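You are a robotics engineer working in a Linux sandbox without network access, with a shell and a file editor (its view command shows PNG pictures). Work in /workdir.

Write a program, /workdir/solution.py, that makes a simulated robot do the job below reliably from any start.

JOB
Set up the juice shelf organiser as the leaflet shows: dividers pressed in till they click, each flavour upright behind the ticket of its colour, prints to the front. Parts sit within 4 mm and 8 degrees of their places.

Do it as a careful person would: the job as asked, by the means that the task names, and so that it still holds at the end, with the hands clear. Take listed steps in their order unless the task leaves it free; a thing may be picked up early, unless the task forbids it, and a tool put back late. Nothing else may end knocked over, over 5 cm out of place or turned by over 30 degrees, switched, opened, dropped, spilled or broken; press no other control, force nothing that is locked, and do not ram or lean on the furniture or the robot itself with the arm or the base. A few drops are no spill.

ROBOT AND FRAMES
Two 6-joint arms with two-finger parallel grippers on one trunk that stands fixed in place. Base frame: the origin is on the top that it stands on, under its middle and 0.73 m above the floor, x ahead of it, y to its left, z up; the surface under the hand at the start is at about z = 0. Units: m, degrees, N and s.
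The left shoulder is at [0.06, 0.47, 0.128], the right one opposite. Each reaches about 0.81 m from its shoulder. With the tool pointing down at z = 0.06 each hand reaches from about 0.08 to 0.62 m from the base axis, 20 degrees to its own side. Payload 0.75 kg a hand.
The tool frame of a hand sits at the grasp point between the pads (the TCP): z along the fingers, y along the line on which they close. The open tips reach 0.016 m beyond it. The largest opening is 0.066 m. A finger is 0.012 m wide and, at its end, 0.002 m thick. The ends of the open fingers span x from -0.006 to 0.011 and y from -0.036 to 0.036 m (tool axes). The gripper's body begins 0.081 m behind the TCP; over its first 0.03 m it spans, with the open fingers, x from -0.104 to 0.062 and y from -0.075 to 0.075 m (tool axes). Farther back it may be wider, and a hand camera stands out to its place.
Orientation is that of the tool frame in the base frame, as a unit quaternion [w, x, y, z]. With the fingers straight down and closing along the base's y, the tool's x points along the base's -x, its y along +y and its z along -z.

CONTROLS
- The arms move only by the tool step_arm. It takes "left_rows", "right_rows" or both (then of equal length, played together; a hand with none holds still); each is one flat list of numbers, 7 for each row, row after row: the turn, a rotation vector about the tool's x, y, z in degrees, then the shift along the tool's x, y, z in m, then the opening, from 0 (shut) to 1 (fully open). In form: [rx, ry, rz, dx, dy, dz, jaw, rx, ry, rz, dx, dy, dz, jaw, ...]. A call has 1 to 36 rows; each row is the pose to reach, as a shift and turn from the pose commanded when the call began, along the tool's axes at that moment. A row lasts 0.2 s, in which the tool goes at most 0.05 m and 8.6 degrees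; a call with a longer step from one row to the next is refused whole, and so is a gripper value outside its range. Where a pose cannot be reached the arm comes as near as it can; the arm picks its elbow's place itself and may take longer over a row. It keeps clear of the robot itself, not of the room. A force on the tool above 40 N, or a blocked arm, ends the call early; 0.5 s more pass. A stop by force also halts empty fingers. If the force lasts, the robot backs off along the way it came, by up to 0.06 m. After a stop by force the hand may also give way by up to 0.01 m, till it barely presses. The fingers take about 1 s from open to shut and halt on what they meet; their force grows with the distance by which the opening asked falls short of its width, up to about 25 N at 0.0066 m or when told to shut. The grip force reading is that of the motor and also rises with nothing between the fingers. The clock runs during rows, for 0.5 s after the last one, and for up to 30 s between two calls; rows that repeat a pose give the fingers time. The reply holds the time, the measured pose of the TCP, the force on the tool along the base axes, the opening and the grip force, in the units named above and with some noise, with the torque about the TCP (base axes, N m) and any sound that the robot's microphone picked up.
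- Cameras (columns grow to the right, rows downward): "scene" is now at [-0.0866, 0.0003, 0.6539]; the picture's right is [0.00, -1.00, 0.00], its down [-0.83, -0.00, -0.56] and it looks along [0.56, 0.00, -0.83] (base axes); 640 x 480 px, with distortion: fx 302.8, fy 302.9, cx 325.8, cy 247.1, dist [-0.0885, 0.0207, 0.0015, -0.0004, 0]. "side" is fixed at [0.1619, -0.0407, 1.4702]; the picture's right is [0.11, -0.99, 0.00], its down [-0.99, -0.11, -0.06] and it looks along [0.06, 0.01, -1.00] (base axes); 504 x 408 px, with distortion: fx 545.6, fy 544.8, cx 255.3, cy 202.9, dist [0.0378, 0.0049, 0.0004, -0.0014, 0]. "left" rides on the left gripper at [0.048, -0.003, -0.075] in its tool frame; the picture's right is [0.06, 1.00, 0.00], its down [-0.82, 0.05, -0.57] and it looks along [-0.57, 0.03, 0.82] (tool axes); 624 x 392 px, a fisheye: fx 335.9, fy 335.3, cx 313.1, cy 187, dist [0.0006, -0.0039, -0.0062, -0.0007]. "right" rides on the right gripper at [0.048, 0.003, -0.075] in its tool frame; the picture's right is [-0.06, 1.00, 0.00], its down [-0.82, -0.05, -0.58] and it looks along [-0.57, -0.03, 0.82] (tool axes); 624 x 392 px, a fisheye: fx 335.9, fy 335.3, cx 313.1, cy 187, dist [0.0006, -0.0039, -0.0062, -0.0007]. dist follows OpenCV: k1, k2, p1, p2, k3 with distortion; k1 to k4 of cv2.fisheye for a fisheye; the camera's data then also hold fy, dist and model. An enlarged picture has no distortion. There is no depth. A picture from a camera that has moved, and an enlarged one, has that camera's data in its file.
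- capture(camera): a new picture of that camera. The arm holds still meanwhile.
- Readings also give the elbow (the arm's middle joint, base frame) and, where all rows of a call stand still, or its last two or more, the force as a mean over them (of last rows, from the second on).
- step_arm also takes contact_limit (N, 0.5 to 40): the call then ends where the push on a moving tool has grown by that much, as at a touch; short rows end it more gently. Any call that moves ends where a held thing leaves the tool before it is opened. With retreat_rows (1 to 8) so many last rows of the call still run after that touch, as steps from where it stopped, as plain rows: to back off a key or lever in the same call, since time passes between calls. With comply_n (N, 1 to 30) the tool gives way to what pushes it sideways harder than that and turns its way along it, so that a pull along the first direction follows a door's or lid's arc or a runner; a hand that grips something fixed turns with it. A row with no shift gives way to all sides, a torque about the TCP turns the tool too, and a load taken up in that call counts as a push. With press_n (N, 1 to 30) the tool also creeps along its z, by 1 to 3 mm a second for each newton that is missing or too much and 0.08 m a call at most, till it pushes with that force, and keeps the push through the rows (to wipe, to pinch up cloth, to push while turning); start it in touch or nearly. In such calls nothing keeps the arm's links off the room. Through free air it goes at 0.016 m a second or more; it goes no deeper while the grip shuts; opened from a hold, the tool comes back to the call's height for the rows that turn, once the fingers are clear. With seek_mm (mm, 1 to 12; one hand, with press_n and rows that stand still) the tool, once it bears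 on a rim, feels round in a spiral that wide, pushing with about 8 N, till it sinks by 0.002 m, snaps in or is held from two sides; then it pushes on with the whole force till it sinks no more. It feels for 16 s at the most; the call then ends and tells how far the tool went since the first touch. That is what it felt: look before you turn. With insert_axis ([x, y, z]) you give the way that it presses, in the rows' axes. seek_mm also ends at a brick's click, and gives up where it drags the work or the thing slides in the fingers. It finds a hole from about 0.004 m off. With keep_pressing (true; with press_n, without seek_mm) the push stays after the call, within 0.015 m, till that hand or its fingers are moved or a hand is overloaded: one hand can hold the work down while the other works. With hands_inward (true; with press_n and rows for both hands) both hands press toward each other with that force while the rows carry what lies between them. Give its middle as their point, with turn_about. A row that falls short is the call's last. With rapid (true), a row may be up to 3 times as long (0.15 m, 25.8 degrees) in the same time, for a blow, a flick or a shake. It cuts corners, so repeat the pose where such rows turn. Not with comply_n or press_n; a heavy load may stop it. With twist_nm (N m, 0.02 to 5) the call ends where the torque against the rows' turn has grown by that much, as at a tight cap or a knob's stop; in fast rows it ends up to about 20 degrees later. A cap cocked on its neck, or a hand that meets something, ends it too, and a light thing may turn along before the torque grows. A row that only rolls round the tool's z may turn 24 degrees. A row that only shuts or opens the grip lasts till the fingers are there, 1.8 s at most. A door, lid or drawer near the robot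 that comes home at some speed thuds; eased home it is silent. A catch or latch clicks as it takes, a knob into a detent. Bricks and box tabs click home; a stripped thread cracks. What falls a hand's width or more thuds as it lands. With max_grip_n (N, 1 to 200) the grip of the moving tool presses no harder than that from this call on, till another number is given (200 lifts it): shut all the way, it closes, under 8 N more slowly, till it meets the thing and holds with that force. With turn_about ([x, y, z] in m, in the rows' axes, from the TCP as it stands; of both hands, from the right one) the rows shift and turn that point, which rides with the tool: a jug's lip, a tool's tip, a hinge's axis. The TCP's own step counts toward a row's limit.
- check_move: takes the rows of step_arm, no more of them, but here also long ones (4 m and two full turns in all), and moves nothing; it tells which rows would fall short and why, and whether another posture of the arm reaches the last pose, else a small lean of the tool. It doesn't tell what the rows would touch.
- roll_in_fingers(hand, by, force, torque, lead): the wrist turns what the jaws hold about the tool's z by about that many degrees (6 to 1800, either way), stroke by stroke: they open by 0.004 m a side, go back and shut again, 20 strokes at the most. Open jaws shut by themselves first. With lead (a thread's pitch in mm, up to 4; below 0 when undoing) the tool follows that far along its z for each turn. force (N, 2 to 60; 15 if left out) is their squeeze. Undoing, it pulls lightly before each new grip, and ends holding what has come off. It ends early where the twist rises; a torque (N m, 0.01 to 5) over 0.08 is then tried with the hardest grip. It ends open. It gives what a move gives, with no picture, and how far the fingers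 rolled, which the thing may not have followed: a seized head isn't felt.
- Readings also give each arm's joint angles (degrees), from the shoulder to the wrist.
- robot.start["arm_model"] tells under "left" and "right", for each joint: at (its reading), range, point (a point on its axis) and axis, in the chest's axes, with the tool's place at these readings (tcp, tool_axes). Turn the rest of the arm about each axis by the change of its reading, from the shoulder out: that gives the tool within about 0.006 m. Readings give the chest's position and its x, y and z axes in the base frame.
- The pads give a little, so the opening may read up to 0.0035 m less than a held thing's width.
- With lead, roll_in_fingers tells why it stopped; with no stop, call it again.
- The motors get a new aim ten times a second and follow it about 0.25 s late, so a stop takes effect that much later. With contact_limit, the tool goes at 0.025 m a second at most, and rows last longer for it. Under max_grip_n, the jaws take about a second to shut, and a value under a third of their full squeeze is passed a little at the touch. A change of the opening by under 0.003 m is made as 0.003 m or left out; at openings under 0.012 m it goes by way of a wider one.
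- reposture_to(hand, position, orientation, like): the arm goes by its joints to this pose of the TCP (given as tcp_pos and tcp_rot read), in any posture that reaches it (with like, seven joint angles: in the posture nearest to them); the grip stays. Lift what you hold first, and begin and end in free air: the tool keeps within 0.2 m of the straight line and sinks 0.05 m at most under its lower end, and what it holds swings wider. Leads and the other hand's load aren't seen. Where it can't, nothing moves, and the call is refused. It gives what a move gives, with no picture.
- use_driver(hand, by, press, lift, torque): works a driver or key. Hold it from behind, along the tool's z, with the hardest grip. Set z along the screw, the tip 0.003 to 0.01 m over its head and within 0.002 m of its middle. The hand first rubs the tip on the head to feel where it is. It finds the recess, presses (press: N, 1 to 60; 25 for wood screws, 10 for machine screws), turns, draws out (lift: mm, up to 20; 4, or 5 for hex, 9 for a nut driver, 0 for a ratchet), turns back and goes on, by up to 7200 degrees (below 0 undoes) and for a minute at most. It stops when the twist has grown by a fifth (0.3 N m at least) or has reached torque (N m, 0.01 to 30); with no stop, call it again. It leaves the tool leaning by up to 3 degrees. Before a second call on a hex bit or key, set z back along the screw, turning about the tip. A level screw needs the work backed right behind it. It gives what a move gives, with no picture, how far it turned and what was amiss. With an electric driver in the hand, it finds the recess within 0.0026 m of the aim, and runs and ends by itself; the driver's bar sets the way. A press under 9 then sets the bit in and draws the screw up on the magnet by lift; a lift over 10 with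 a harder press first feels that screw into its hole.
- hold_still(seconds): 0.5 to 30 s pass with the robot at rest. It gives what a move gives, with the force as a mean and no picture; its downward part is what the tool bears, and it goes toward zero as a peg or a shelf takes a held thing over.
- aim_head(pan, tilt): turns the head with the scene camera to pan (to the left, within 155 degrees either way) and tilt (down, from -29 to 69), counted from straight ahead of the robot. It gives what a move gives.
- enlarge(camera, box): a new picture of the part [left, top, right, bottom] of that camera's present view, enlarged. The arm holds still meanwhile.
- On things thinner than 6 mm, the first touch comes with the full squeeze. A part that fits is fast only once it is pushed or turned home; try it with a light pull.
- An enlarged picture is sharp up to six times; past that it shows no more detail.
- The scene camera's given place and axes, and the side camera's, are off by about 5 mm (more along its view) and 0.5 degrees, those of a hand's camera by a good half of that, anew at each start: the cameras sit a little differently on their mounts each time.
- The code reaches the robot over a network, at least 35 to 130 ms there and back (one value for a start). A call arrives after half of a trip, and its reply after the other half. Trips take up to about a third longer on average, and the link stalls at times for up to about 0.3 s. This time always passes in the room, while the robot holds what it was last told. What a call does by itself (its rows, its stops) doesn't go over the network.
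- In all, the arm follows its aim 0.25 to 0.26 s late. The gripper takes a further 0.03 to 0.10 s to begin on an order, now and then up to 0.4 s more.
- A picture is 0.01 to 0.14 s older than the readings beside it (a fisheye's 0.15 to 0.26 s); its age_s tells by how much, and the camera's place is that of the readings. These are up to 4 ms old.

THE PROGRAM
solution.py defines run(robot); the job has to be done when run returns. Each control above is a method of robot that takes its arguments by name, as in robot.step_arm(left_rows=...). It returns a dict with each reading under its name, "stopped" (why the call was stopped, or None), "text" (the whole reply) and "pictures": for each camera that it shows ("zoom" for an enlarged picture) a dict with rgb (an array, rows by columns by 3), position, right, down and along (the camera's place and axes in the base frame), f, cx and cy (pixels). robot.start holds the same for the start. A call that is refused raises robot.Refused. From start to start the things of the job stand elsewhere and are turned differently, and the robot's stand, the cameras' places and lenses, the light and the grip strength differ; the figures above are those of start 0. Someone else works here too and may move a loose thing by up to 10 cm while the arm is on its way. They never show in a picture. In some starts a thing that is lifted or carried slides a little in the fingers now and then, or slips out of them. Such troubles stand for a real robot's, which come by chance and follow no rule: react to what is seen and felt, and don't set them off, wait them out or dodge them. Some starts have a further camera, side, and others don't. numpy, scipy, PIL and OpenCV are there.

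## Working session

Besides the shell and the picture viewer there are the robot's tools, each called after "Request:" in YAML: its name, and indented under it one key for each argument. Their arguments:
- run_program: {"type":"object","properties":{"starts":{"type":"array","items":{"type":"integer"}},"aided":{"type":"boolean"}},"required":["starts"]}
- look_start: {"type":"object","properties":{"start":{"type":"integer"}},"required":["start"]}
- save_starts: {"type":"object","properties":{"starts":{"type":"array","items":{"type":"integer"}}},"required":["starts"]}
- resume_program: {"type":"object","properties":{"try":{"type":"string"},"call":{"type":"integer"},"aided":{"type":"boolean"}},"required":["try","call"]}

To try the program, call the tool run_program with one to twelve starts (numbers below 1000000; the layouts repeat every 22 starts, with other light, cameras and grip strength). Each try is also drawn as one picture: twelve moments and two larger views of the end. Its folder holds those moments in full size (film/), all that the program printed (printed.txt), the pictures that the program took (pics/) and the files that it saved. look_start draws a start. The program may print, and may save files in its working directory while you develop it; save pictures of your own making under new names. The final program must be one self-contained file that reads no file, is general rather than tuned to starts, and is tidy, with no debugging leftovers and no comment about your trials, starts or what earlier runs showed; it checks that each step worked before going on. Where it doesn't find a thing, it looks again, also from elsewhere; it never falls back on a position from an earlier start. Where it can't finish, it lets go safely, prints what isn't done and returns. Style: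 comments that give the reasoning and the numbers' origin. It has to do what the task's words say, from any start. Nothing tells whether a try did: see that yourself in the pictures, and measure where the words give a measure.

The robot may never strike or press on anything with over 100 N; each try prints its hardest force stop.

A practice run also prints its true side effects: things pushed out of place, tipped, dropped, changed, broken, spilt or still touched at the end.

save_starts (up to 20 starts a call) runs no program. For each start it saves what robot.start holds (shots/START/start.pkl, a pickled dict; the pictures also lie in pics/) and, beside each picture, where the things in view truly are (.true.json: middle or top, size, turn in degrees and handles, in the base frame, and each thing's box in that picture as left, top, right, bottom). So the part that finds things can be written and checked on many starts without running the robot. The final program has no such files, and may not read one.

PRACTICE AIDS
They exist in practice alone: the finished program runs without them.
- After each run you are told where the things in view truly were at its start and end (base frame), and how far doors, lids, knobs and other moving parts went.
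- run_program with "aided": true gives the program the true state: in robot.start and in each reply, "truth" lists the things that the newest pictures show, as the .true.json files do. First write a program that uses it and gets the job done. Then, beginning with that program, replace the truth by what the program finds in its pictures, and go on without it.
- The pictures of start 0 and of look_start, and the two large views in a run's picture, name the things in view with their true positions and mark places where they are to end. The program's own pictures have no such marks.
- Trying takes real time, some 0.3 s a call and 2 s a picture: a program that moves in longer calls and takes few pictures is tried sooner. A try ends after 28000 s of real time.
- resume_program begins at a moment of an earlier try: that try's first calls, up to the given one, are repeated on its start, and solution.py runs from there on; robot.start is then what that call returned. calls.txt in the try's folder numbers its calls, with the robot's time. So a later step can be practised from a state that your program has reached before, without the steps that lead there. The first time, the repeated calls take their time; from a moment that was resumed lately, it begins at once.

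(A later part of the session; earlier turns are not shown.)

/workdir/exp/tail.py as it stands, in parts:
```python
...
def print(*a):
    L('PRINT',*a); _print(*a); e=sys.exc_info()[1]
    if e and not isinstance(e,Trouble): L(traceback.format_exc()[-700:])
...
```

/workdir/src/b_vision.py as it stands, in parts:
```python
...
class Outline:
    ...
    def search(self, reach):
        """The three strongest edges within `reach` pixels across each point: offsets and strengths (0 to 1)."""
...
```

Request:
run_program:
  starts: [126,127,128,129]

```text
start 126: the program ran to its end; ended at 1382 s after 645 calls; force stops 0; side effects: none; picture: runs/053_start126/film.png
truly, at the start (base frame, m): lane deck middle [0.286, 0.014, 0.008], turned 88.0 degrees; back stop middle [0.322, 0.358, 0.044], turned 70.0 degrees; back stop middle [0.336, 0.208, 0.036], turned -134.0 degrees; back stop middle [0.471, 0.208, 0.036], turned 164.0 degrees; guava shelf ticket middle [0.25, 0.325, 0.031], turned -96.0 degrees; litchi shelf ticket middle [0.266, 0.475, 0.031], turned -96.0 degrees; orange shelf ticket middle [0.258, 0.4, 0.031], turned -96.0 degrees; guava drink carton middle [0.168, -0.145, 0.06], turned -175.0 degrees; litchi drink carton middle [0.268, -0.234, 0.068], turned -30.0 degrees; orange drink carton middle [0.143, -0.334, 0.024], turned 41.0 degrees; guava drink carton middle [0.547, -0.497, 0.021], turned 5.0 degrees; litchi drink carton middle [0.494, -0.165, 0.068], turned -117.0 degrees; orange drink carton middle [0.481, -0.312, 0.068], turned 61.0 degrees; lane divider middle [0.438, 0.487, 0.034], turned -96.0 degrees; lane divider middle [0.434, 0.451, 0.034], turned -96.0 degrees; lane divider middle [0.43, 0.415, 0.034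], turned -96.0 degrees
truly, at the end (base frame, m): lane deck middle [0.24, -0.001, 0.008], turned 166.0 degrees; back stop middle [0.295, -0.051, 0.042], turned 166.0 degrees; back stop middle [0.168, -0.019, 0.042], turned 166.0 degrees; back stop middle [0.232, -0.035, 0.042], turned 165.0 degrees; guava shelf ticket middle [0.32, 0.047, 0.027], turned 166.0 degrees; litchi shelf ticket middle [0.256, 0.063, 0.027], turned 166.0 degrees; orange shelf ticket middle [0.192, 0.08, 0.027], turned 166.0 degrees; guava drink carton middle [0.305, -0.014, 0.076], turned 166.0 degrees; litchi drink carton middle [0.251, 0.04, 0.076], turned 167.0 degrees; orange drink carton middle [0.186, 0.056, 0.076], turned 166.0 degrees; guava drink carton middle [0.314, 0.024, 0.076], turned 166.0 degrees; litchi drink carton middle [0.241, 0.001, 0.076], turned 165.0 degrees; orange drink carton middle [0.176, 0.017, 0.076], turned 166.0 degrees; lane divider middle [0.144, 0.023, 0.03], turned 166.0 degrees; lane divider middle [0.208, 0.007, 0.03], turned 166.0 degrees; lane divider middle [0.272, -0.009, 0.03], turned 166.0 degrees
The organiser is set up.

start 127: the program ran to its end; ended at 1341 s after 636 calls; force stops 0; side effects: none; picture: runs/053_start127/film.png
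truly, at the start (base frame, m): lane deck middle [0.314, 0.021, 0.008], turned 159.0 degrees; back stop middle [0.32, 0.32, 0.044], turned 160.0 degrees; back stop middle [0.321, 0.476, 0.044], turned -179.0 degrees; back stop middle [0.396, 0.323, 0.044], turned -23.0 degrees; guava shelf ticket middle [0.268, 0.288, 0.031], turned -88.0 degrees; litchi shelf ticket middle [0.263, 0.438, 0.031], turned -88.0 degrees; orange shelf ticket middle [0.266, 0.363, 0.031], turned -88.0 degrees; guava drink carton middle [0.121, -0.32, 0.06], turned 50.0 degrees; litchi drink carton middle [0.133, -0.144, 0.024], turned 160.0 degrees; orange drink carton middle [0.144, -0.22, 0.06], turned -8.0 degrees; guava drink carton middle [0.448, -0.169, 0.068], turned -10.0 degrees; litchi drink carton middle [0.477, -0.277, 0.068], turned -25.0 degrees; orange drink carton middle [0.355, -0.267, 0.068], turned 18.0 degrees; lane divider middle [0.432, 0.473, 0.034], turned -88.0 degrees; lane divider middle [0.433, 0.437, 0.034], turned -88.0 degrees; lane divider middle [0.435, 0.401, 0.034], turned -88.0 degrees
truly, at the end (base frame, m): lane deck middle [0.234, -0.001, 0.008], turned 177.0 degrees; back stop middle [0.232, -0.037, 0.042], turned 176.0 degrees; back stop middle [0.297, -0.04, 0.042], turned 177.0 degrees; back stop middle [0.166, -0.033, 0.042], turned 177.0 degrees; guava shelf ticket middle [0.304, 0.061, 0.027], turned 177.0 degrees; litchi shelf ticket middle [0.237, 0.066, 0.027], turned 177.0 degrees; orange shelf ticket middle [0.172, 0.068, 0.027], turned 177.0 degrees; guava drink carton middle [0.3, -0.004, 0.076], turned 176.0 degrees; litchi drink carton middle [0.237, 0.039, 0.076], turned 176.0 degrees; orange drink carton middle [0.169, 0.043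, 0.076], turned 177.0 degrees; guava drink carton middle [0.302, 0.035, 0.076], turned 177.0 degrees; litchi drink carton middle [0.233, 0.0, 0.076], turned 177.0 degrees; orange drink carton middle [0.167, 0.003, 0.076], turned 177.0 degrees; lane divider middle [0.135, 0.004, 0.03], turned 177.0 degrees; lane divider middle [0.201, 0.001, 0.03], turned 177.0 degrees; lane divider middle [0.267, -0.003, 0.03], turned 177.0 degrees
The organiser is set up.

start 128: the program ran to its end; ended at 1402 s after 660 calls; force stops 0; side effects: none; picture: runs/053_start128/film.png
truly, at the start (base frame, m): lane deck middle [0.3, 0.044, 0.008], turned 24.0 degrees; back stop middle [0.533, 0.312, 0.014], turned 169.0 degrees; back stop middle [0.4, 0.288, 0.043], turned -83.0 degrees; back stop middle [0.315, 0.342, 0.044], turned 78.0 degrees; guava shelf ticket middle [0.253, 0.237, 0.031], turned -87.0 degrees; litchi shelf ticket middle [0.246, 0.387, 0.031], turned -87.0 degrees; orange shelf ticket middle [0.25, 0.312, 0.031], turned -87.0 degrees; guava drink carton middle [0.155, -0.196, 0.019], turned -48.0 degrees; litchi drink carton middle [0.26, -0.388, 0.068], turned -42.0 degrees; orange drink carton middle [0.075, -0.239, 0.06], turned 53.0 degrees; guava drink carton middle [0.349, -0.36, 0.068], turned 33.0 degrees; litchi drink carton middle [0.506, -0.391, 0.068], turned 68.0 degrees; orange drink carton middle [0.388, -0.066, 0.019], turned -29.0 degrees; lane divider middle [0.414, 0.425, 0.034], turned -87.0 degrees; lane divider middle [0.416, 0.389, 0.034], turned -87.0 degrees; lane divider middle [0.418, 0.353, 0.034], turned -87.0 degrees
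truly, at the end (base frame, m): lane deck middle [0.22, 0.034, 0.008], turned 4.0 degrees; back stop middle [0.284, 0.074, 0.042], turned 5.0 degrees; back stop middle [0.218, 0.07, 0.042], turned 4.0 degrees; back stop middle [0.152, 0.065, 0.042], turned 4.0 degrees; guava shelf ticket middle [0.159, -0.037, 0.027], turned 4.0 degrees; litchi shelf ticket middle [0.225, -0.031, 0.027], turned 4.0 degrees; orange shelf ticket middle [0.291, -0.027, 0.027], turned 4.0 degrees; guava drink carton middle [0.159, -0.012, 0.076], turned 6.0 degrees; litchi drink carton middle [0.219, 0.036, 0.076], turned 4.0 degrees; orange drink carton middle [0.287, 0.04, 0.076], turned 6.0 degrees; guava drink carton middle [0.157, 0.029, 0.076], turned 5.0 degrees; litchi drink carton middle [0.224, -0.006, 0.076], turned 5.0 degrees; orange drink carton middle [0.29, -0.001, 0.076], turned 6.0 degrees; lane divider middle [0.253, 0.037, 0.03], turned -176.0 degrees; lane divider middle [0.187, 0.032, 0.03], turned -176.0 degrees; lane divider middle [0.122, 0.027, 0.03], turned -176.0 degrees
Looking again: stopped in row 5 (right hand): the held thing left the tool; the commanded pose is now the measured one
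The organiser is set up.

start 129: the program ran to its end; ended at 1259 s after 593 calls; force stops 0; side effects: none; picture: runs/053_start129/film.png
truly, at the start (base frame, m): lane deck middle [0.301, 0.027, 0.008], turned -100.0 degrees; back stop middle [0.463, 0.186, 0.014], turned -29.0 degrees; back stop middle [0.332, 0.214, 0.036], turned -88.0 degrees; back stop middle [0.384, 0.238, 0.045], turned -151.0 degrees; guava shelf ticket middle [0.263, 0.287, 0.031], turned -91.0 degrees; litchi shelf ticket middle [0.267, 0.437, 0.031], turned -91.0 degrees; orange shelf ticket middle [0.265, 0.362, 0.031], turned -91.0 degrees; guava drink carton middle [0.25, -0.177, 0.068], turned -53.0 degrees; litchi drink carton middle [0.272, -0.497, 0.024], turned -25.0 degrees; orange drink carton middle [0.225, -0.275, 0.068], turned 1.0 degrees; guava drink carton middle [0.349, -0.153, 0.068], turned 42.0 degrees; litchi drink carton middle [0.496, -0.152, 0.068], turned -168.0 degrees; orange drink carton middle [0.385, -0.358, 0.068], turned -57.0 degrees; lane divider middle [0.437, 0.463, 0.034], turned -91.0 degrees; lane divider middle [0.436, 0.427, 0.034], turned -91.0 degrees; lane divider middle [0.436, 0.391, 0.034], turned -91.0 degrees
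truly, at the end (base frame, m): lane deck middle [0.212, 0.007, 0.008], turned -169.0 degrees; back stop middle [0.153, -0.04, 0.042], turned -169.0 degrees; back stop middle [0.283, -0.015, 0.042], turned -169.0 degrees; back stop middle [0.218, -0.027, 0.042], turned -169.0 degrees; guava shelf ticket middle [0.265, 0.084, 0.027], turned -170.0 degrees; litchi shelf ticket middle [0.2, 0.072, 0.027], turned -169.0 degrees; orange shelf ticket middle [0.135, 0.06, 0.027], turned -169.0 degrees; guava drink carton middle [0.269, 0.059, 0.076], turned -169.0 degrees; litchi drink carton middle [0.206, 0.048, 0.076], turned -170.0 degrees; orange drink carton middle [0.147, -0.004, 0.076], turned -169.0 degrees; guava drink carton middle [0.278, 0.022, 0.076], turned -169.0 degrees; litchi drink carton middle [0.212, 0.008, 0.076], turned -170.0 degrees; orange drink carton middle [0.14, 0.035, 0.076], turned -170.0 degrees; lane divider middle [0.115, -0.011, 0.03], turned -169.0 degrees; lane divider middle [0.179, 0.001, 0.03], turned -170.0 degrees; lane divider middle [0.244, 0.013, 0.03], turned -169.0 degrees
The organiser is set up.
```

```bash
cd /workdir && cat src/*.py | cmp - solution.py && cmp solution.py runs/053_start126/solution.py && echo same && ./ck <<'EOF'
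126 240 -1 166 305 -14 166 251 40 167 186 56 166 314 24 166 241 1 165 176 17 166
127 234 -1 177 300 -4 176 237 39 176 169 43 177 302 35 177 233 0 177 167 3 177
128 220 34 4 159 -12 6 219 36 4 287 40 6 157 29 5 224 -6 5 290 -1 6
129 212 7 -169 269 59 -169 206 48 -170 147 -4 -169 278 22 -169 212 8 -170 140 35 -170
EOF
./ends 053; ls runs | tail -5
```

```text
same
126 -66/-1:2.1mm,0d 0/-41:1.6mm,1d 66/-41:1.3mm,0d -66/-41:1.2mm,0d 0/-1:1.3mm,1d 66/-1:1.1mm,0d
127 -66/-1:0.5mm,1d 0/-41:1.3mm,1d 66/-41:1.3mm,0d -66/-41:1.5mm,0d 0/-1:1.1mm,0d 66/-1:1.2mm,0d
128 -66/-41:2.0mm,2d 0/-1:3.2mm,0d 66/-1:2.6mm,2d -66/-1:2.8mm,1d 0/-41:1.5mm,1d 66/-41:1.8mm,2d
129 -66/-41:0.8mm,0d 0/-41:2.0mm,1d 66/-1:0.6mm,0d -66/-1:2.0mm,0d 0/-1:0.2mm,1d 66/-41:0.7mm,1d
052_start72
053_start126
053_start127
053_start128
053_start129
```

View /workdir/v/ends.jpg

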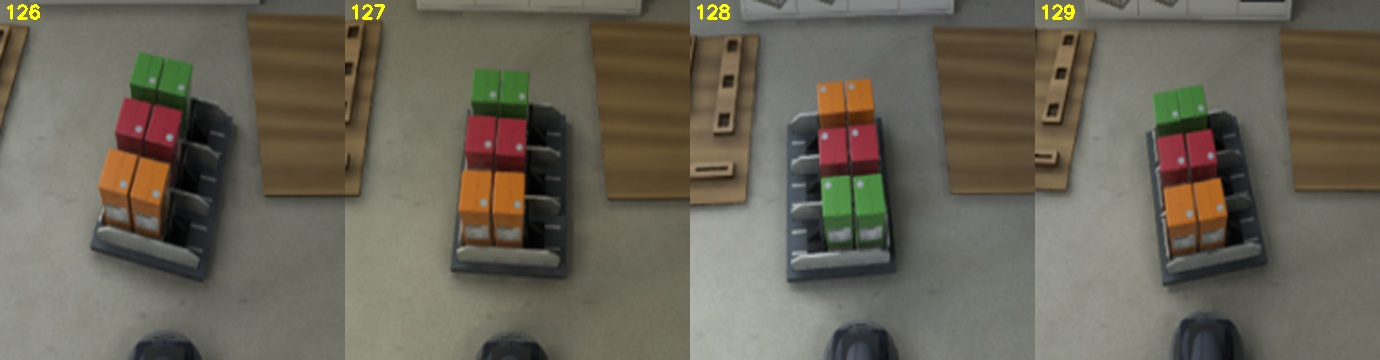

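Request:
run_program:
  starts: [130,131,132,133]

```text
start 130: the program ran to its end; ended at 1244 s after 573 calls; force stops 0; side effects: none; picture: runs/054_start130/film.png
truly, at the start (base frame, m): lane deck middle [0.237, -0.007, 0.008], turned 95.0 degrees; back stop middle [0.436, 0.126, 0.018], turned 121.0 degrees; back stop middle [0.267, 0.182, 0.044], turned 110.0 degrees; back stop middle [0.268, 0.295, 0.044], turned 116.0 degrees; guava shelf ticket middle [0.215, 0.23, 0.031], turned -90.0 degrees; litchi shelf ticket middle [0.215, 0.38, 0.031], turned -90.0 degrees; orange shelf ticket middle [0.215, 0.305, 0.031], turned -90.0 degrees; guava drink carton middle [0.269, -0.337, 0.068], turned -48.0 degrees; litchi drink carton middle [0.178, -0.321, 0.068], turned -125.0 degrees; orange drink carton middle [0.18, -0.234, 0.068], turned 30.0 degrees; guava drink carton middle [0.383, -0.392, 0.068], turned 124.0 degrees; litchi drink carton middle [0.287, -0.221, 0.068], turned -42.0 degrees; orange drink carton middle [0.465, -0.376, 0.068], turned -155.0 degrees; lane divider middle [0.385, 0.41, 0.034], turned -90.0 degrees; lane divider middle [0.385, 0.374, 0.034], turned -90.0 degrees; lane divider middle [0.385, 0.338, 0.034], turned -90.0 degrees
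truly, at the end (base frame, m): lane deck middle [0.228, -0.013, 0.008], turned 169.0 degrees; back stop middle [0.156, -0.036, 0.042], turned 169.0 degrees; back stop middle [0.286, -0.06, 0.042], turned 170.0 degrees; back stop middle [0.221, -0.048, 0.042], turned 169.0 degrees; guava shelf ticket middle [0.306, 0.04, 0.027], turned 169.0 degrees; litchi shelf ticket middle [0.241, 0.052, 0.027], turned 169.0 degrees; orange shelf ticket middle [0.176, 0.063, 0.027], turned 169.0 degrees; guava drink carton middle [0.3, 0.016, 0.076], turned 172.0 degrees; litchi drink carton middle [0.226, -0.013, 0.076], turned 169.0 degrees; orange drink carton middle [0.162, 0.0, 0.076], turned 169.0 degrees; guava drink carton middle [0.292, -0.024, 0.076], turned 169.0 degrees; litchi drink carton middle [0.234, 0.028, 0.076], turned 169.0 degrees; orange drink carton middle [0.171, 0.04, 0.076], turned 168.0 degrees; lane divider middle [0.131, 0.005, 0.03], turned 169.0 degrees; lane divider middle [0.195, -0.007, 0.03], turned 169.0 degrees; lane divider middle [0.26, -0.02, 0.03], turned 169.0 degrees
The organiser is set up.

start 131: the program ran to its end; ended at 1401 s after 655 calls; force stops 0; side effects: none; picture: runs/054_start131/film.png
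truly, at the start (base frame, m): lane deck middle [0.368, 0.048, 0.008], turned -93.0 degrees; back stop middle [0.539, 0.338, 0.016], turned 123.0 degrees; back stop middle [0.352, 0.34, 0.044], turned -64.0 degrees; back stop middle [0.332, 0.261, 0.044], turned 93.0 degrees; guava shelf ticket middle [0.252, 0.311, 0.031], turned -90.0 degrees; litchi shelf ticket middle [0.253, 0.461, 0.031], turned -90.0 degrees; orange shelf ticket middle [0.252, 0.386, 0.031], turned -90.0 degrees; guava drink carton middle [0.315, -0.294, 0.068], turned -13.0 degrees; litchi drink carton middle [0.225, -0.299, 0.068], turned 92.0 degrees; orange drink carton middle [0.17, -0.173, 0.06], turned 164.0 degrees; guava drink carton middle [0.427, -0.475, 0.024], turned -32.0 degrees; litchi drink carton middle [0.521, -0.056, 0.019], turned 176.0 degrees; orange drink carton middle [0.513, -0.295, 0.068], turned -58.0 degrees; lane divider middle [0.423, 0.49, 0.034], turned -90.0 degrees; lane divider middle [0.422, 0.454, 0.034], turned -90.0 degrees; lane divider middle [0.422, 0.418, 0.034], turned -90.0 degrees
truly, at the end (base frame, m): lane deck middle [0.225, -0.008, 0.008], turned -178.0 degrees; back stop middle [0.159, -0.045, 0.042], turned -178.0 degrees; back stop middle [0.226, -0.043, 0.042], turned -178.0 degrees; back stop middle [0.292, -0.041, 0.042], turned -179.0 degrees; guava shelf ticket middle [0.289, 0.06, 0.027], turned -178.0 degrees; litchi shelf ticket middle [0.222, 0.058, 0.027], turned -178.0 degrees; orange shelf ticket middle [0.156, 0.057, 0.027], turned -178.0 degrees; guava drink carton middle [0.288, -0.007, 0.076], turned -179.0 degrees; litchi drink carton middle [0.225, -0.007, 0.076], turned -179.0 degrees; orange drink carton middle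 [0.158, -0.011, 0.076], turned -178.0 degrees; guava drink carton middle [0.288, 0.037, 0.076], turned -179.0 degrees; litchi drink carton middle [0.223, 0.034, 0.076], turned -179.0 degrees; orange drink carton middle [0.159, 0.031, 0.076], turned -179.0 degrees; lane divider middle [0.126, -0.011, 0.03], turned -179.0 degrees; lane divider middle [0.192, -0.009, 0.03], turned -178.0 degrees; lane divider middle [0.258, -0.007, 0.03], turned -178.0 degrees
The organiser is set up.

start 132: the program ran to its end; ended at 1277 s after 596 calls; force stops 0; side effects: none; picture: runs/054_start132/film.png
truly, at the start (base frame, m): lane deck middle [0.378, 0.015, 0.008], turned 37.0 degrees; back stop middle [0.321, 0.454, 0.044], turned 106.0 degrees; back stop middle [0.451, 0.158, 0.014], turned 35.0 degrees; back stop middle [0.32, 0.297, 0.045], turned 70.0 degrees; guava shelf ticket middle [0.266, 0.273, 0.031], turned -90.0 degrees; litchi shelf ticket middle [0.265, 0.423, 0.031], turned -90.0 degrees; orange shelf ticket middle [0.265, 0.348, 0.031], turned -90.0 degrees; guava drink carton middle [0.114, -0.2, 0.06], turned -117.0 degrees; litchi drink carton middle [0.279, -0.282, 0.068], turned -147.0 degrees; orange drink carton middle [0.262, -0.361, 0.068], turned 76.0 degrees; guava drink carton middle [0.374, -0.386, 0.068], turned 38.0 degrees; litchi drink carton middle [0.493, -0.357, 0.068], turned 26.0 degrees; orange drink carton middle [0.444, -0.262, 0.068], turned -56.0 degrees; lane divider middle [0.435, 0.454, 0.034], turned -90.0 degrees; lane divider middle [0.435, 0.418, 0.034], turned -90.0 degrees; lane divider middle [0.435, 0.382, 0.034], turned -90.0 degrees
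truly, at the end (base frame, m): lane deck middle [0.238, 0.005, 0.008], turned 166.0 degrees; back stop middle [0.23, -0.029, 0.042], turned 167.0 degrees; back stop middle [0.166, -0.014, 0.042], turned 166.0 degrees; back stop middle [0.294, -0.045, 0.042], turned 166.0 degrees; guava shelf ticket middle [0.318, 0.053, 0.027], turned 166.0 degrees; litchi shelf ticket middle [0.253, 0.07, 0.027], turned 166.0 degrees; orange shelf ticket middle [0.19, 0.085, 0.027], turned 166.0 degrees; guava drink carton middle [0.312, 0.031, 0.076], turned 166.0 degrees; litchi drink carton middle [0.239, 0.003, 0.076], turned 167.0 degrees; orange drink carton middle [0.175, 0.021, 0.076], turned 166.0 degrees; guava drink carton middle [0.303, -0.01, 0.076], turned 166.0 degrees; litchi drink carton middle [0.248, 0.043, 0.076], turned 166.0 degrees; orange drink carton middle [0.186, 0.062, 0.076], turned 165.0 degrees; lane divider middle [0.142, 0.029, 0.03], turned 166.0 degrees; lane divider middle [0.206, 0.013, 0.03], turned 166.0 degrees; lane divider middle [0.27, -0.003, 0.03], turned 166.0 degrees
The organiser is set up.

start 133: the program ran to its end; ended at 1583 s after 715 calls; force stops 0; side effects: none; picture: runs/054_start133/film.png
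truly, at the start (base frame, m): lane deck middle [0.32, 0.041, 0.008], turned -61.0 degrees; back stop middle [0.471, 0.161, 0.014], turned 8.0 degrees; back stop middle [0.344, 0.498, 0.036], turned 119.0 degrees; back stop middle [0.327, 0.419, 0.044], turned 66.0 degrees; guava shelf ticket middle [0.266, 0.272, 0.031], turned -88.0 degrees; litchi shelf ticket middle [0.261, 0.422, 0.031], turned -88.0 degrees; orange shelf ticket middle [0.263, 0.347, 0.031], turned -88.0 degrees; guava drink carton middle [0.14, -0.096, 0.024], turned -26.0 degrees; litchi drink carton middle [0.31, -0.376, 0.068], turned -68.0 degrees; orange drink carton middle [0.135, -0.342, 0.024], turned -16.0 degrees; guava drink carton middle [0.42, -0.4, 0.068], turned 52.0 degrees; litchi drink carton middle [0.501, -0.381, 0.068], turned -35.0 degrees; orange drink carton middle [0.361, -0.221, 0.068], turned -91.0 degrees; lane divider middle [0.43, 0.457, 0.034], turned -88.0 degrees; lane divider middle [0.431, 0.421, 0.034], turned -88.0 degrees; lane divider middle [0.432, 0.385, 0.034], turned -88.0 degrees
truly, at the end (base frame, m): lane deck middle [0.222, 0.035, 0.008], turned -7.0 degrees; back stop middle [0.292, 0.062, 0.042], turned -8.0 degrees; back stop middle [0.226, 0.07, 0.042], turned -8.0 degrees; back stop middle [0.161, 0.079, 0.042], turned -7.0 degrees; guava shelf ticket middle [0.148, -0.022, 0.027], turned -7.0 degrees; litchi shelf ticket middle [0.213, -0.03, 0.027], turned -7.0 degrees; orange shelf ticket middle [0.278, -0.04, 0.027], turned -7.0 degrees; guava drink carton middle [0.152, 0.002, 0.076], turned -9.0 degrees; litchi drink carton middle [0.217, -0.005, 0.076], turned -8.0 degrees; orange drink carton middle [0.281, -0.017, 0.076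], turned -8.0 degrees; guava drink carton middle [0.156, 0.042, 0.076], turned -8.0 degrees; litchi drink carton middle [0.223, 0.035, 0.076], turned -8.0 degrees; orange drink carton middle [0.287, 0.025, 0.076], turned -7.0 degrees; lane divider middle [0.32, 0.022, 0.03], turned -7.0 degrees; lane divider middle [0.255, 0.031, 0.03], turned -8.0 degrees; lane divider middle [0.189, 0.04, 0.03], turned 172.0 degrees
Looking again: stopped in row 18 (right hand): the held thing left the tool; the commanded pose is now the measured one
The organiser is set up.
```

```bash
cd /workdir && ./ck <<'EOF'
130 228 -13 169 300 16 172 226 -13 169 162 0 169 292 -24 169 234 28 169 171 40 168
131 225 -8 -178 288 -7 -179 225 -7 -179 158 -11 -178 288 37 -179 223 34 -179 159 31 -179
132 238 5 166 312 31 166 239 3 167 175 21 166 303 -10 166 248 43 166 186 62 165
133 222 35 -7 152 2 -9 217 -5 -8 281 -17 -8 156 42 -8 223 35 -8 287 25 -7
EOF
./ends 054
```

```text
130 -66/-41:1.5mm,3d 0/-1:2.4mm,0d 66/-1:1.5mm,0d -66/-1:1.2mm,0d 0/-41:2.0mm,0d 66/-41:0.2mm,1d
131 -66/-1:3.7mm,1d 0/-1:0.0mm,1d 66/-1:2.0mm,0d -66/-41:2.3mm,1d 0/-41:1.2mm,1d 66/-41:1.4mm,1d
132 -66/-41:2.2mm,0d 0/-1:3.1mm,1d 66/-1:1.2mm,0d -66/-1:0.7mm,0d 0/-41:1.8mm,0d 66/-41:2.5mm,1d
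133 -66/-41:0.6mm,2d 0/-41:0.7mm,1d 66/-41:3.6mm,1d -66/-1:0.4mm,1d 0/-1:1.5mm,1d 66/-1:1.0mm,0d
```

View /workdir/v/ends.jpg

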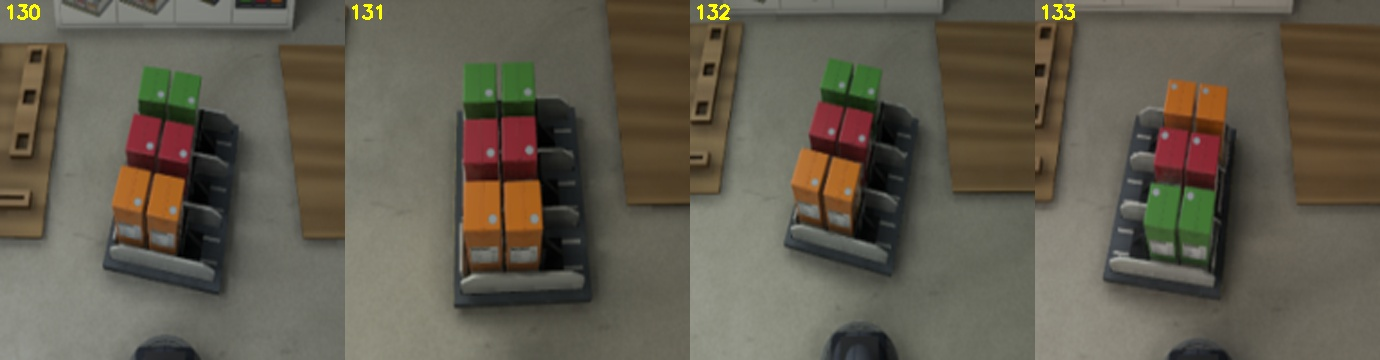

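```bash
cd /workdir && cat > exp/acc3.py <<'EOF'
import re,glob,numpy as np
np.set_printoptions(precision=2,suppress=True,linewidth=150)
rows=[]
for f in sorted(glob.glob('runs/0[34]*/log.txt')):
    if int(f[5:8])<36: continue
    for l in open(f):
        m=re.search(r'check (back|front) (\w+) carton (True|False) ([\d.]+) mm ([\d.]+) deg \[(\S+) (\S+) (\S+)\] TRUE \[(\S+) (\S+) (\S+)\]',l)
        if m:
            v=[float(x) for x in m.groups()[3:]]; g=np.array([round(v[2]/66)*66,-1 if m[1]=='back' else -41])
            if abs(v[7]-76)<.6 and abs(v[6]-g[1])<9: rows.append([m[1]=='back',m[3]=='True',v[0],*(np.array(v[2:4])-g),*(np.array(v[5:7])-g)])
R=np.array(rows); print(len(R))
for name,k in (('back',1),('front',0)):
    r=R[R[:,0]==k]; print(name,len(r),'seen mean',r[:,3:5].mean(0),'sd',r[:,3:5].std(0),'| true mean',r[:,5:7].mean(0),'sd',r[:,5:7].std(0),'| seen-true mean',(r[:,3:5]-r[:,5:7]).mean(0),'sd',(r[:,3:5]-r[:,5:7]).std(0))
t=np.linalg.norm(R[:,5:7],axis=1)
for a,b in ((0,1.5),(1.5,2),(2,2.4),(2.4,2.9),(2.9,4),(4,99)):
    k=(R[:,2]>=a)&(R[:,2]<b); print('seen',a,b,'n',k.sum(),'true',np.sort(t[k])[-6:])
EOF
python3 exp/acc3.py
```

```text
105
back 53 seen mean [0.18 0.79] sd [1.12 1.27] | true mean [0.1  0.63] sd [1.2  1.47] | seen-true mean [0.07 0.16] sd [0.62 0.66]
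front 52 seen mean [ 0.28 -0.09] sd [0.98 1.1 ] | true mean [ 0.02 -0.47] sd [1.03 1.28] | seen-true mean [0.26 0.38] sd [0.73 0.62]
seen 0 1.5 n 30 true [1.33 1.35 1.39 1.75 2.   3.14]
seen 1.5 2 n 34 true [2.31 2.42 2.44 2.91 2.97 3.58]
seen 2 2.4 n 18 true [2.14 2.16 2.22 2.66 2.79 3.01]
seen 2.4 2.9 n 16 true [2.42 2.42 2.42 3.2  3.61 3.61]
seen 2.9 4 n 5 true [2.3  2.34 3.2  3.2  4.43]
seen 4 99 n 2 true [2.01 4.  ]
```

```bash
cd /workdir && cat > exp/acc4.py <<'EOF'
# deck pose fitted to deck, stops, tickets and dividers (less rounding noise), then the cartons' errors
import numpy as np,sys
np.set_printoptions(precision=1,suppress=True,linewidth=150)
E=[]
for l in open('exp/ends.txt'):
    a,b,c=l.split('|'); s,x,y,yaw=map(float,a.split()); P=np.array(b.split(),float).reshape(-1,2); C=np.array(c.split(),float).reshape(-1,2)
    z=lambda A:A[:,0]+1j*A[:,1]
    o,r=x+1j*y,np.exp(1j*np.radians(yaw)); p=np.r_[o,z(P)]
    G=np.array([0]+[k+36j for k in(-66,0,66)]+[k-66j for k in(-66,0,66)]+[-99,-33,33,99]); g=G[np.abs(((p-o)/r)[:,None]-G).argmin(1)]
    w=np.where(g.imag==0,1,.25); pm,gm=np.average(p,weights=w),np.average(g,weights=w); r=(w*(p-pm)*np.conj(g-gm)).sum(); r/=abs(r); o=pm-r*gm
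    c=(z(C)-o)/r; G=np.array([k+1j*j for j in(-1,-41) for k in(-66,0,66)]); e=np.array([c[np.abs(c-k).argmin()]-k for k in G]); E.append(e)
    print(int(s),np.abs(e),'others max %.1f'%np.abs((p-o)/r-g).max())
E=np.array(E)
for n,e in(('back',E[:,:3]),('front',E[:,3:])): print(n,'mean %.2f %.2f sd %.2f %.2f'%(e.real.mean(),e.imag.mean(),e.real.std(),e.imag.std()))
EOF
cat > exp/ends.txt <<'EOF'
122 228 4 180|162 -31 228 -31 294 -31 294 70 229 70 163 70 129 4 195 4 261 4|294 47 228 45 164 6 294 5 228 5 164 46
123 236 40 8|165 66 231 75 296 84 179 -35 245 -26 310 -16 268 45 203 35 138 26|171 31 236 40 300 48 175 -10 242 -2 306 7
124 231 6 172|161 -20 226 -29 292 -38 305 64 239 71 175 82 198 10 264 2 329 -7|301 39 238 47 170 56 297 -1 232 7 167 16
126 240 -1 166|295 -51 168 -19 232 -35 320 47 256 63 192 80 144 23 208 7 272 -9|305 -14 251 40 186 56 314 24 241 1 176 17
127 234 -1 177|232 -37 297 -40 166 -33 304 61 237 66 172 68 135 4 201 1 267 -3|300 -4 237 39 169 43 302 35 233 0 167 3
128 220 34 4|284 74 218 70 152 65 159 -37 225 -31 291 -27 253 37 187 32 122 27|159 -12 219 36 287 40 157 29 224 -6 290 -1
129 212 7 -169|153 -40 283 -15 218 -27 265 84 200 72 135 60 115 -11 179 1 244 13|269 59 206 48 147 -4 278 22 212 8 140 35
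130 228 -13 169|156 -36 286 -60 221 -48 306 40 241 52 176 63 131 5 195 -7 260 -20|300 16 226 -13 162 0 292 -24 234 28 171 40
131 225 -8 -178|159 -45 226 -43 292 -41 289 60 222 58 156 57 126 -11 192 -9 258 -7|288 -7 225 -7 158 -11 288 37 223 34 159 31
132 238 5 166|230 -29 166 -14 294 -45 318 53 253 70 190 85 142 29 206 13 270 -3|312 31 239 3 175 21 303 -10 248 43 186 62
133 222 35 -7|292 62 226 70 161 79 148 -22 213 -30 278 -40 320 22 255 31 189 40|152 2 217 -5 281 -17 156 42 223 35 287 25
EOF
python3 exp/acc4.py
```

```text
122 [0.1 0.1 2.1 1.9 0.2 2. ] others max 0.9
123 [1.5 1.1 1.2 1.1 1.4 1.8] others max 0.8
124 [0.7 0.9 1.3 1.2 1.6 1.1] others max 1.8
126 [2.  1.1 0.9 1.  1.5 1.1] others max 1.0
127 [0.5 1.  1.2 1.4 1.3 1.3] others max 1.2
128 [2.6 3.1 2.2 1.7 1.  1.3] others max 1.0
129 [2.3 0.4 0.3 0.6 1.8 0.7] others max 1.3
130 [1.1 2.2 1.3 1.4 1.9 0.7] others max 1.2
131 [3.6 0.3 2.3 2.3 1.  1.4] others max 1.3
132 [0.7 3.2 1.2 1.8 2.  2.5] others max 1.1
133 [1.  1.5 0.4 1.6 0.8 2.9] others max 1.1
back mean 0.09 0.35 sd 1.14 1.13
front mean 0.01 -0.46 sd 1.02 1.05
```

Request:
run_program:
  starts: [134,135,136,137]

```text
start 134: the program ran to its end; ended at 1205 s after 587 calls; force stops 0; side effects: none; picture: runs/055_start134/film.png
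truly, at the start (base frame, m): lane deck middle [0.335, 0.042, 0.008], turned 19.0 degrees; back stop middle [0.488, 0.285, 0.044], turned 135.0 degrees; back stop middle [0.399, 0.307, 0.044], turned 125.0 degrees; back stop middle [0.319, 0.422, 0.044], turned 91.0 degrees; guava shelf ticket middle [0.244, 0.3, 0.031], turned -99.0 degrees; litchi shelf ticket middle [0.268, 0.448, 0.031], turned -99.0 degrees; orange shelf ticket middle [0.256, 0.374, 0.031], turned -99.0 degrees; guava drink carton middle [0.158, -0.165, 0.06], turned -119.0 degrees; litchi drink carton middle [0.231, -0.343, 0.068], turned -162.0 degrees; orange drink carton middle [0.311, -0.214, 0.068], turned -91.0 degrees; guava drink carton middle [0.391, -0.156, 0.068], turned -59.0 degrees; litchi drink carton middle [0.496, -0.381, 0.068], turned -20.0 degrees; orange drink carton middle [0.477, -0.254, 0.068], turned -66.0 degrees; lane divider middle [0.44, 0.451, 0.034], turned -99.0 degrees; lane divider middle [0.435, 0.416, 0.034], turned -99.0 degrees; lane divider middle [0.429, 0.38, 0.034], turned -99.0 degrees
truly, at the end (base frame, m): lane deck middle [0.232, 0.039, 0.008], turned 5.0 degrees; back stop middle [0.228, 0.074, 0.042], turned 5.0 degrees; back stop middle [0.294, 0.08, 0.042], turned 6.0 degrees; back stop middle [0.163, 0.068, 0.042], turned 6.0 degrees; guava shelf ticket middle [0.173, -0.035, 0.027], turned 5.0 degrees; litchi shelf ticket middle [0.238, -0.027, 0.027], turned 5.0 degrees; orange shelf ticket middle [0.304, -0.021, 0.027], turned 5.0 degrees; guava drink carton middle [0.168, 0.032, 0.076], turned 6.0 degrees; litchi drink carton middle [0.231, 0.038, 0.076], turned 5.0 degrees; orange drink carton middle [0.297, 0.045, 0.076], turned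 6.0 degrees; guava drink carton middle [0.17, -0.009, 0.076], turned 5.0 degrees; litchi drink carton middle [0.238, -0.004, 0.076], turned 6.0 degrees; orange drink carton middle [0.302, 0.004, 0.076], turned 6.0 degrees; lane divider middle [0.265, 0.042, 0.03], turned -174.0 degrees; lane divider middle [0.199, 0.036, 0.03], turned -174.0 degrees; lane divider middle [0.133, 0.029, 0.03], turned -174.0 degrees
The organiser is set up.

start 135: the program ran to its end; ended at 1321 s after 611 calls; force stops 0; side effects: none; picture: runs/055_start135/film.png
truly, at the start (base frame, m): lane deck middle [0.308, -0.088, 0.008], turned 3.0 degrees; back stop middle [0.544, 0.274, 0.018], turned -144.0 degrees; back stop middle [0.408, 0.136, 0.044], turned 179.0 degrees; back stop middle [0.335, 0.207, 0.044], turned -139.0 degrees; guava shelf ticket middle [0.247, 0.155, 0.031], turned -76.0 degrees; litchi shelf ticket middle [0.211, 0.3, 0.031], turned -76.0 degrees; orange shelf ticket middle [0.229, 0.227, 0.031], turned -76.0 degrees; guava drink carton middle [0.278, -0.353, 0.068], turned -28.0 degrees; litchi drink carton middle [0.121, -0.281, 0.06], turned -34.0 degrees; orange drink carton middle [0.321, -0.411, 0.027], turned 168.0 degrees; guava drink carton middle [0.37, -0.305, 0.068], turned 20.0 degrees; litchi drink carton middle [0.449, -0.411, 0.068], turned 151.0 degrees; orange drink carton middle [0.495, -0.278, 0.068], turned -81.0 degrees; lane divider middle [0.369, 0.37, 0.034], turned -76.0 degrees; lane divider middle [0.378, 0.335, 0.034], turned -76.0 degrees; lane divider middle [0.386, 0.3, 0.034], turned -76.0 degrees
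truly, at the end (base frame, m): lane deck middle [0.235, -0.016, 0.008], turned 173.0 degrees; back stop middle [0.165, -0.043, 0.042], turned 173.0 degrees; back stop middle [0.296, -0.059, 0.042], turned 173.0 degrees; back stop middle [0.23, -0.051, 0.042], turned 173.0 degrees; guava shelf ticket middle [0.309, 0.041, 0.027], turned 173.0 degrees; litchi shelf ticket middle [0.243, 0.049, 0.027], turned 173.0 degrees; orange shelf ticket middle [0.178, 0.057, 0.027], turned 172.0 degrees; guava drink carton middle [0.308, 0.018, 0.076], turned 172.0 degrees; litchi drink carton middle [0.242, 0.025, 0.076], turned 172.0 degrees; orange drink carton middle [0.174, 0.033, 0.076], turned 173.0 degrees; guava drink carton middle [0.301, -0.022, 0.076], turned 173.0 degrees; litchi drink carton middle [0.235, -0.015, 0.076], turned 173.0 degrees; orange drink carton middle [0.17, -0.007, 0.076], turned 173.0 degrees; lane divider middle [0.137, -0.004, 0.03], turned -7.0 degrees; lane divider middle [0.202, -0.012, 0.03], turned 173.0 degrees; lane divider middle [0.268, -0.02, 0.03], turned 173.0 degrees
The organiser is set up.

start 136: the program ran to its end; ended at 1411 s after 651 calls; force stops 0; side effects: none; picture: runs/055_start136/film.png
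truly, at the start (base frame, m): lane deck middle [0.27, 0.01, 0.008], turned -38.0 degrees; back stop middle [0.489, 0.314, 0.036], turned -90.0 degrees; back stop middle [0.271, 0.429, 0.044], turned 145.0 degrees; back stop middle [0.368, 0.125, 0.014], turned 3.0 degrees; guava shelf ticket middle [0.215, 0.23, 0.031], turned -90.0 degrees; litchi shelf ticket middle [0.215, 0.38, 0.031], turned -90.0 degrees; orange shelf ticket middle [0.215, 0.305, 0.031], turned -90.0 degrees; guava drink carton middle [0.065, -0.197, 0.06], turned 112.0 degrees; litchi drink carton middle [0.095, -0.268, 0.019], turned 68.0 degrees; orange drink carton middle [0.253, -0.392, 0.068], turned 177.0 degrees; guava drink carton middle [0.296, -0.237, 0.068], turned -60.0 degrees; litchi drink carton middle [0.417, -0.308, 0.068], turned -35.0 degrees; orange drink carton middle [0.46, -0.114, 0.024], turned -102.0 degrees; lane divider middle [0.385, 0.41, 0.034], turned -90.0 degrees; lane divider middle [0.385, 0.374, 0.034], turned -90.0 degrees; lane divider middle [0.385, 0.338, 0.034], turned -90.0 degrees
truly, at the end (base frame, m): lane deck middle [0.22, -0.003, 0.008], turned -172.0 degrees; back stop middle [0.29, -0.029, 0.042], turned -172.0 degrees; back stop middle [0.225, -0.038, 0.042], turned -172.0 degrees; back stop middle [0.159, -0.047, 0.042], turned -172.0 degrees; guava shelf ticket middle [0.276, 0.072, 0.027], turned -172.0 degrees; litchi shelf ticket middle [0.211, 0.062, 0.027], turned -172.0 degrees; orange shelf ticket middle [0.146, 0.053, 0.027], turned -173.0 degrees; guava drink carton middle [0.286, 0.006, 0.076], turned -172.0 degrees; litchi drink carton middle [0.215, 0.037, 0.076], turned -172.0 degrees; orange drink carton middle [0.155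, -0.013, 0.076], turned -172.0 degrees; guava drink carton middle [0.28, 0.046, 0.076], turned -172.0 degrees; litchi drink carton middle [0.22, -0.004, 0.076], turned -172.0 degrees; orange drink carton middle [0.15, 0.028, 0.076], turned -172.0 degrees; lane divider middle [0.122, -0.017, 0.03], turned -172.0 degrees; lane divider middle [0.187, -0.008, 0.03], turned -172.0 degrees; lane divider middle [0.252, 0.002, 0.03], turned -172.0 degrees
The organiser is set up.

start 137: the program ran to its end; ended at 1292 s after 605 calls; force stops 0; side effects: none; picture: runs/055_start137/film.png
truly, at the start (base frame, m): lane deck middle [0.403, -0.099, 0.008], turned -101.0 degrees; back stop middle [0.323, 0.264, 0.044], turned 165.0 degrees; back stop middle [0.383, 0.108, 0.036], turned -166.0 degrees; back stop middle [0.505, 0.22, 0.045], turned 26.0 degrees; guava shelf ticket middle [0.261, 0.2, 0.031], turned -91.0 degrees; litchi shelf ticket middle [0.265, 0.35, 0.031], turned -91.0 degrees; orange shelf ticket middle [0.263, 0.275, 0.031], turned -91.0 degrees; guava drink carton middle [0.4, -0.397, 0.032], turned 113.0 degrees; litchi drink carton middle [0.075, -0.275, 0.06], turned 23.0 degrees; orange drink carton middle [0.265, -0.286, 0.068], turned 51.0 degrees; guava drink carton middle [0.442, -0.304, 0.068], turned -59.0 degrees; litchi drink carton middle [0.41, -0.549, 0.024], turned 46.0 degrees; orange drink carton middle [0.354, -0.367, 0.068], turned 175.0 degrees; lane divider middle [0.435, 0.376, 0.034], turned -91.0 degrees; lane divider middle [0.435, 0.34, 0.034], turned -91.0 degrees; lane divider middle [0.434, 0.304, 0.034], turned -91.0 degrees
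truly, at the end (base frame, m): lane deck middle [0.221, -0.009, 0.008], turned -174.0 degrees; back stop middle [0.225, -0.045, 0.042], turned -174.0 degrees; back stop middle [0.291, -0.037, 0.042], turned -173.0 degrees; back stop middle [0.16, -0.051, 0.042], turned -173.0 degrees; guava shelf ticket middle [0.28, 0.063, 0.027], turned -174.0 degrees; litchi shelf ticket middle [0.215, 0.056, 0.027], turned -174.0 degrees; orange shelf ticket middle [0.149, 0.049, 0.027], turned -174.0 degrees; guava drink carton middle [0.282, 0.039, 0.076], turned -174.0 degrees; litchi drink carton middle [0.22, -0.009, 0.076], turned -174.0 degrees; orange drink carton middle [0.152, 0.025, 0.076], turned -174.0 degrees; guava drink carton middle [0.286, -0.004, 0.076], turned -175.0 degrees; litchi drink carton middle [0.215, 0.031, 0.076], turned -175.0 degrees; orange drink carton middle [0.155, -0.017, 0.076], turned -173.0 degrees; lane divider middle [0.123, -0.02, 0.03], turned -174.0 degrees; lane divider middle [0.188, -0.013, 0.03], turned -174.0 degrees; lane divider middle [0.254, -0.006, 0.03], turned 6.0 degrees
Looking again: stopped in row 4 (right hand): the held thing left the tool; the commanded pose is now the measured one
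The organiser is set up.
```

```bash
cd /workdir && cat >> exp/ends.txt <<'EOF'
134 232 39 5|228 74 294 80 163 68 173 -35 238 -27 304 -21 265 42 199 36 133 29|168 32 231 38 297 45 170 -9 238 -4 302 4
135 235 -16 173|165 -43 296 -59 230 -51 309 41 243 49 178 57 137 -4 202 -12 268 -20|308 18 242 25 174 33 301 -22 235 -15 170 -7
136 220 -3 -172|290 -29 225 -38 159 -47 276 72 211 62 146 53 122 -17 187 -8 252 2|286 6 215 37 155 -13 280 46 220 -4 150 28
137 221 -9 -174|225 -45 291 -37 160 -51 280 63 215 56 149 49 123 -20 188 -13 254 -6|282 39 220 -9 152 25 286 -4 215 31 155 -17
EOF
python3 exp/acc4.py | tail -6; ./ends 055
```

```text
134 [1.9 1.  1.1 0.5 2.8 0.5] others max 1.6
135 [1.1 0.2 0.3 2.8 2.  0.6] others max 1.0
136 [1.7 2.1 1.9 1.2 1.2 1.4] others max 1.1
137 [2.9 1.3 1.7 0.7 1.9 0.9] others max 1.2
back mean 0.10 0.51 sd 1.06 1.13
front mean -0.04 -0.42 sd 1.10 1.01
```

View /workdir/v/ends.jpg

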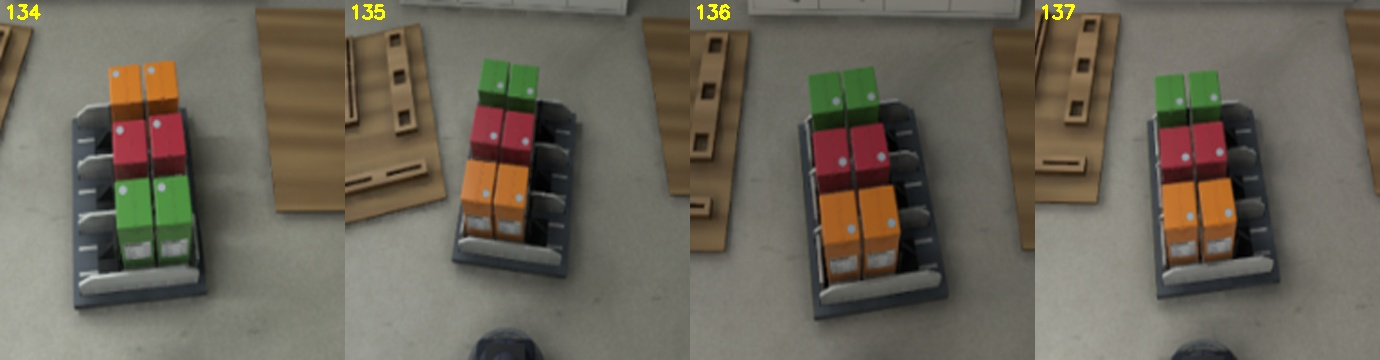

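```bash
cd /workdir && cat src/*.py | cmp - solution.py && echo same_as_src; for r in runs/053* runs/054* runs/055*; do ls -d $r; f=$(find $r -maxdepth 2 -name solution.py | head -1); [ -n "$f" ] && cmp $f solution.py && echo same; done 2>&1 | head -40; wc solution.py; python -c "import ast;ast.parse(open('solution.py').read());print('parses')"; grep -n -i -E "open\(|truth|pickle|imwrite|np\.save|debug|start [0-9]" solution.py | head -20
```

```text
same_as_src
runs/053_start126
same
runs/053_start127
same
runs/053_start128
same
runs/053_start129
same
runs/054_start130
same
runs/054_start131
same
runs/054_start132
same
runs/054_start133
same
runs/055_start134
same
runs/055_start135
same
runs/055_start136
same
runs/055_start137
same
  3186  23478 174049 solution.py
parses
```

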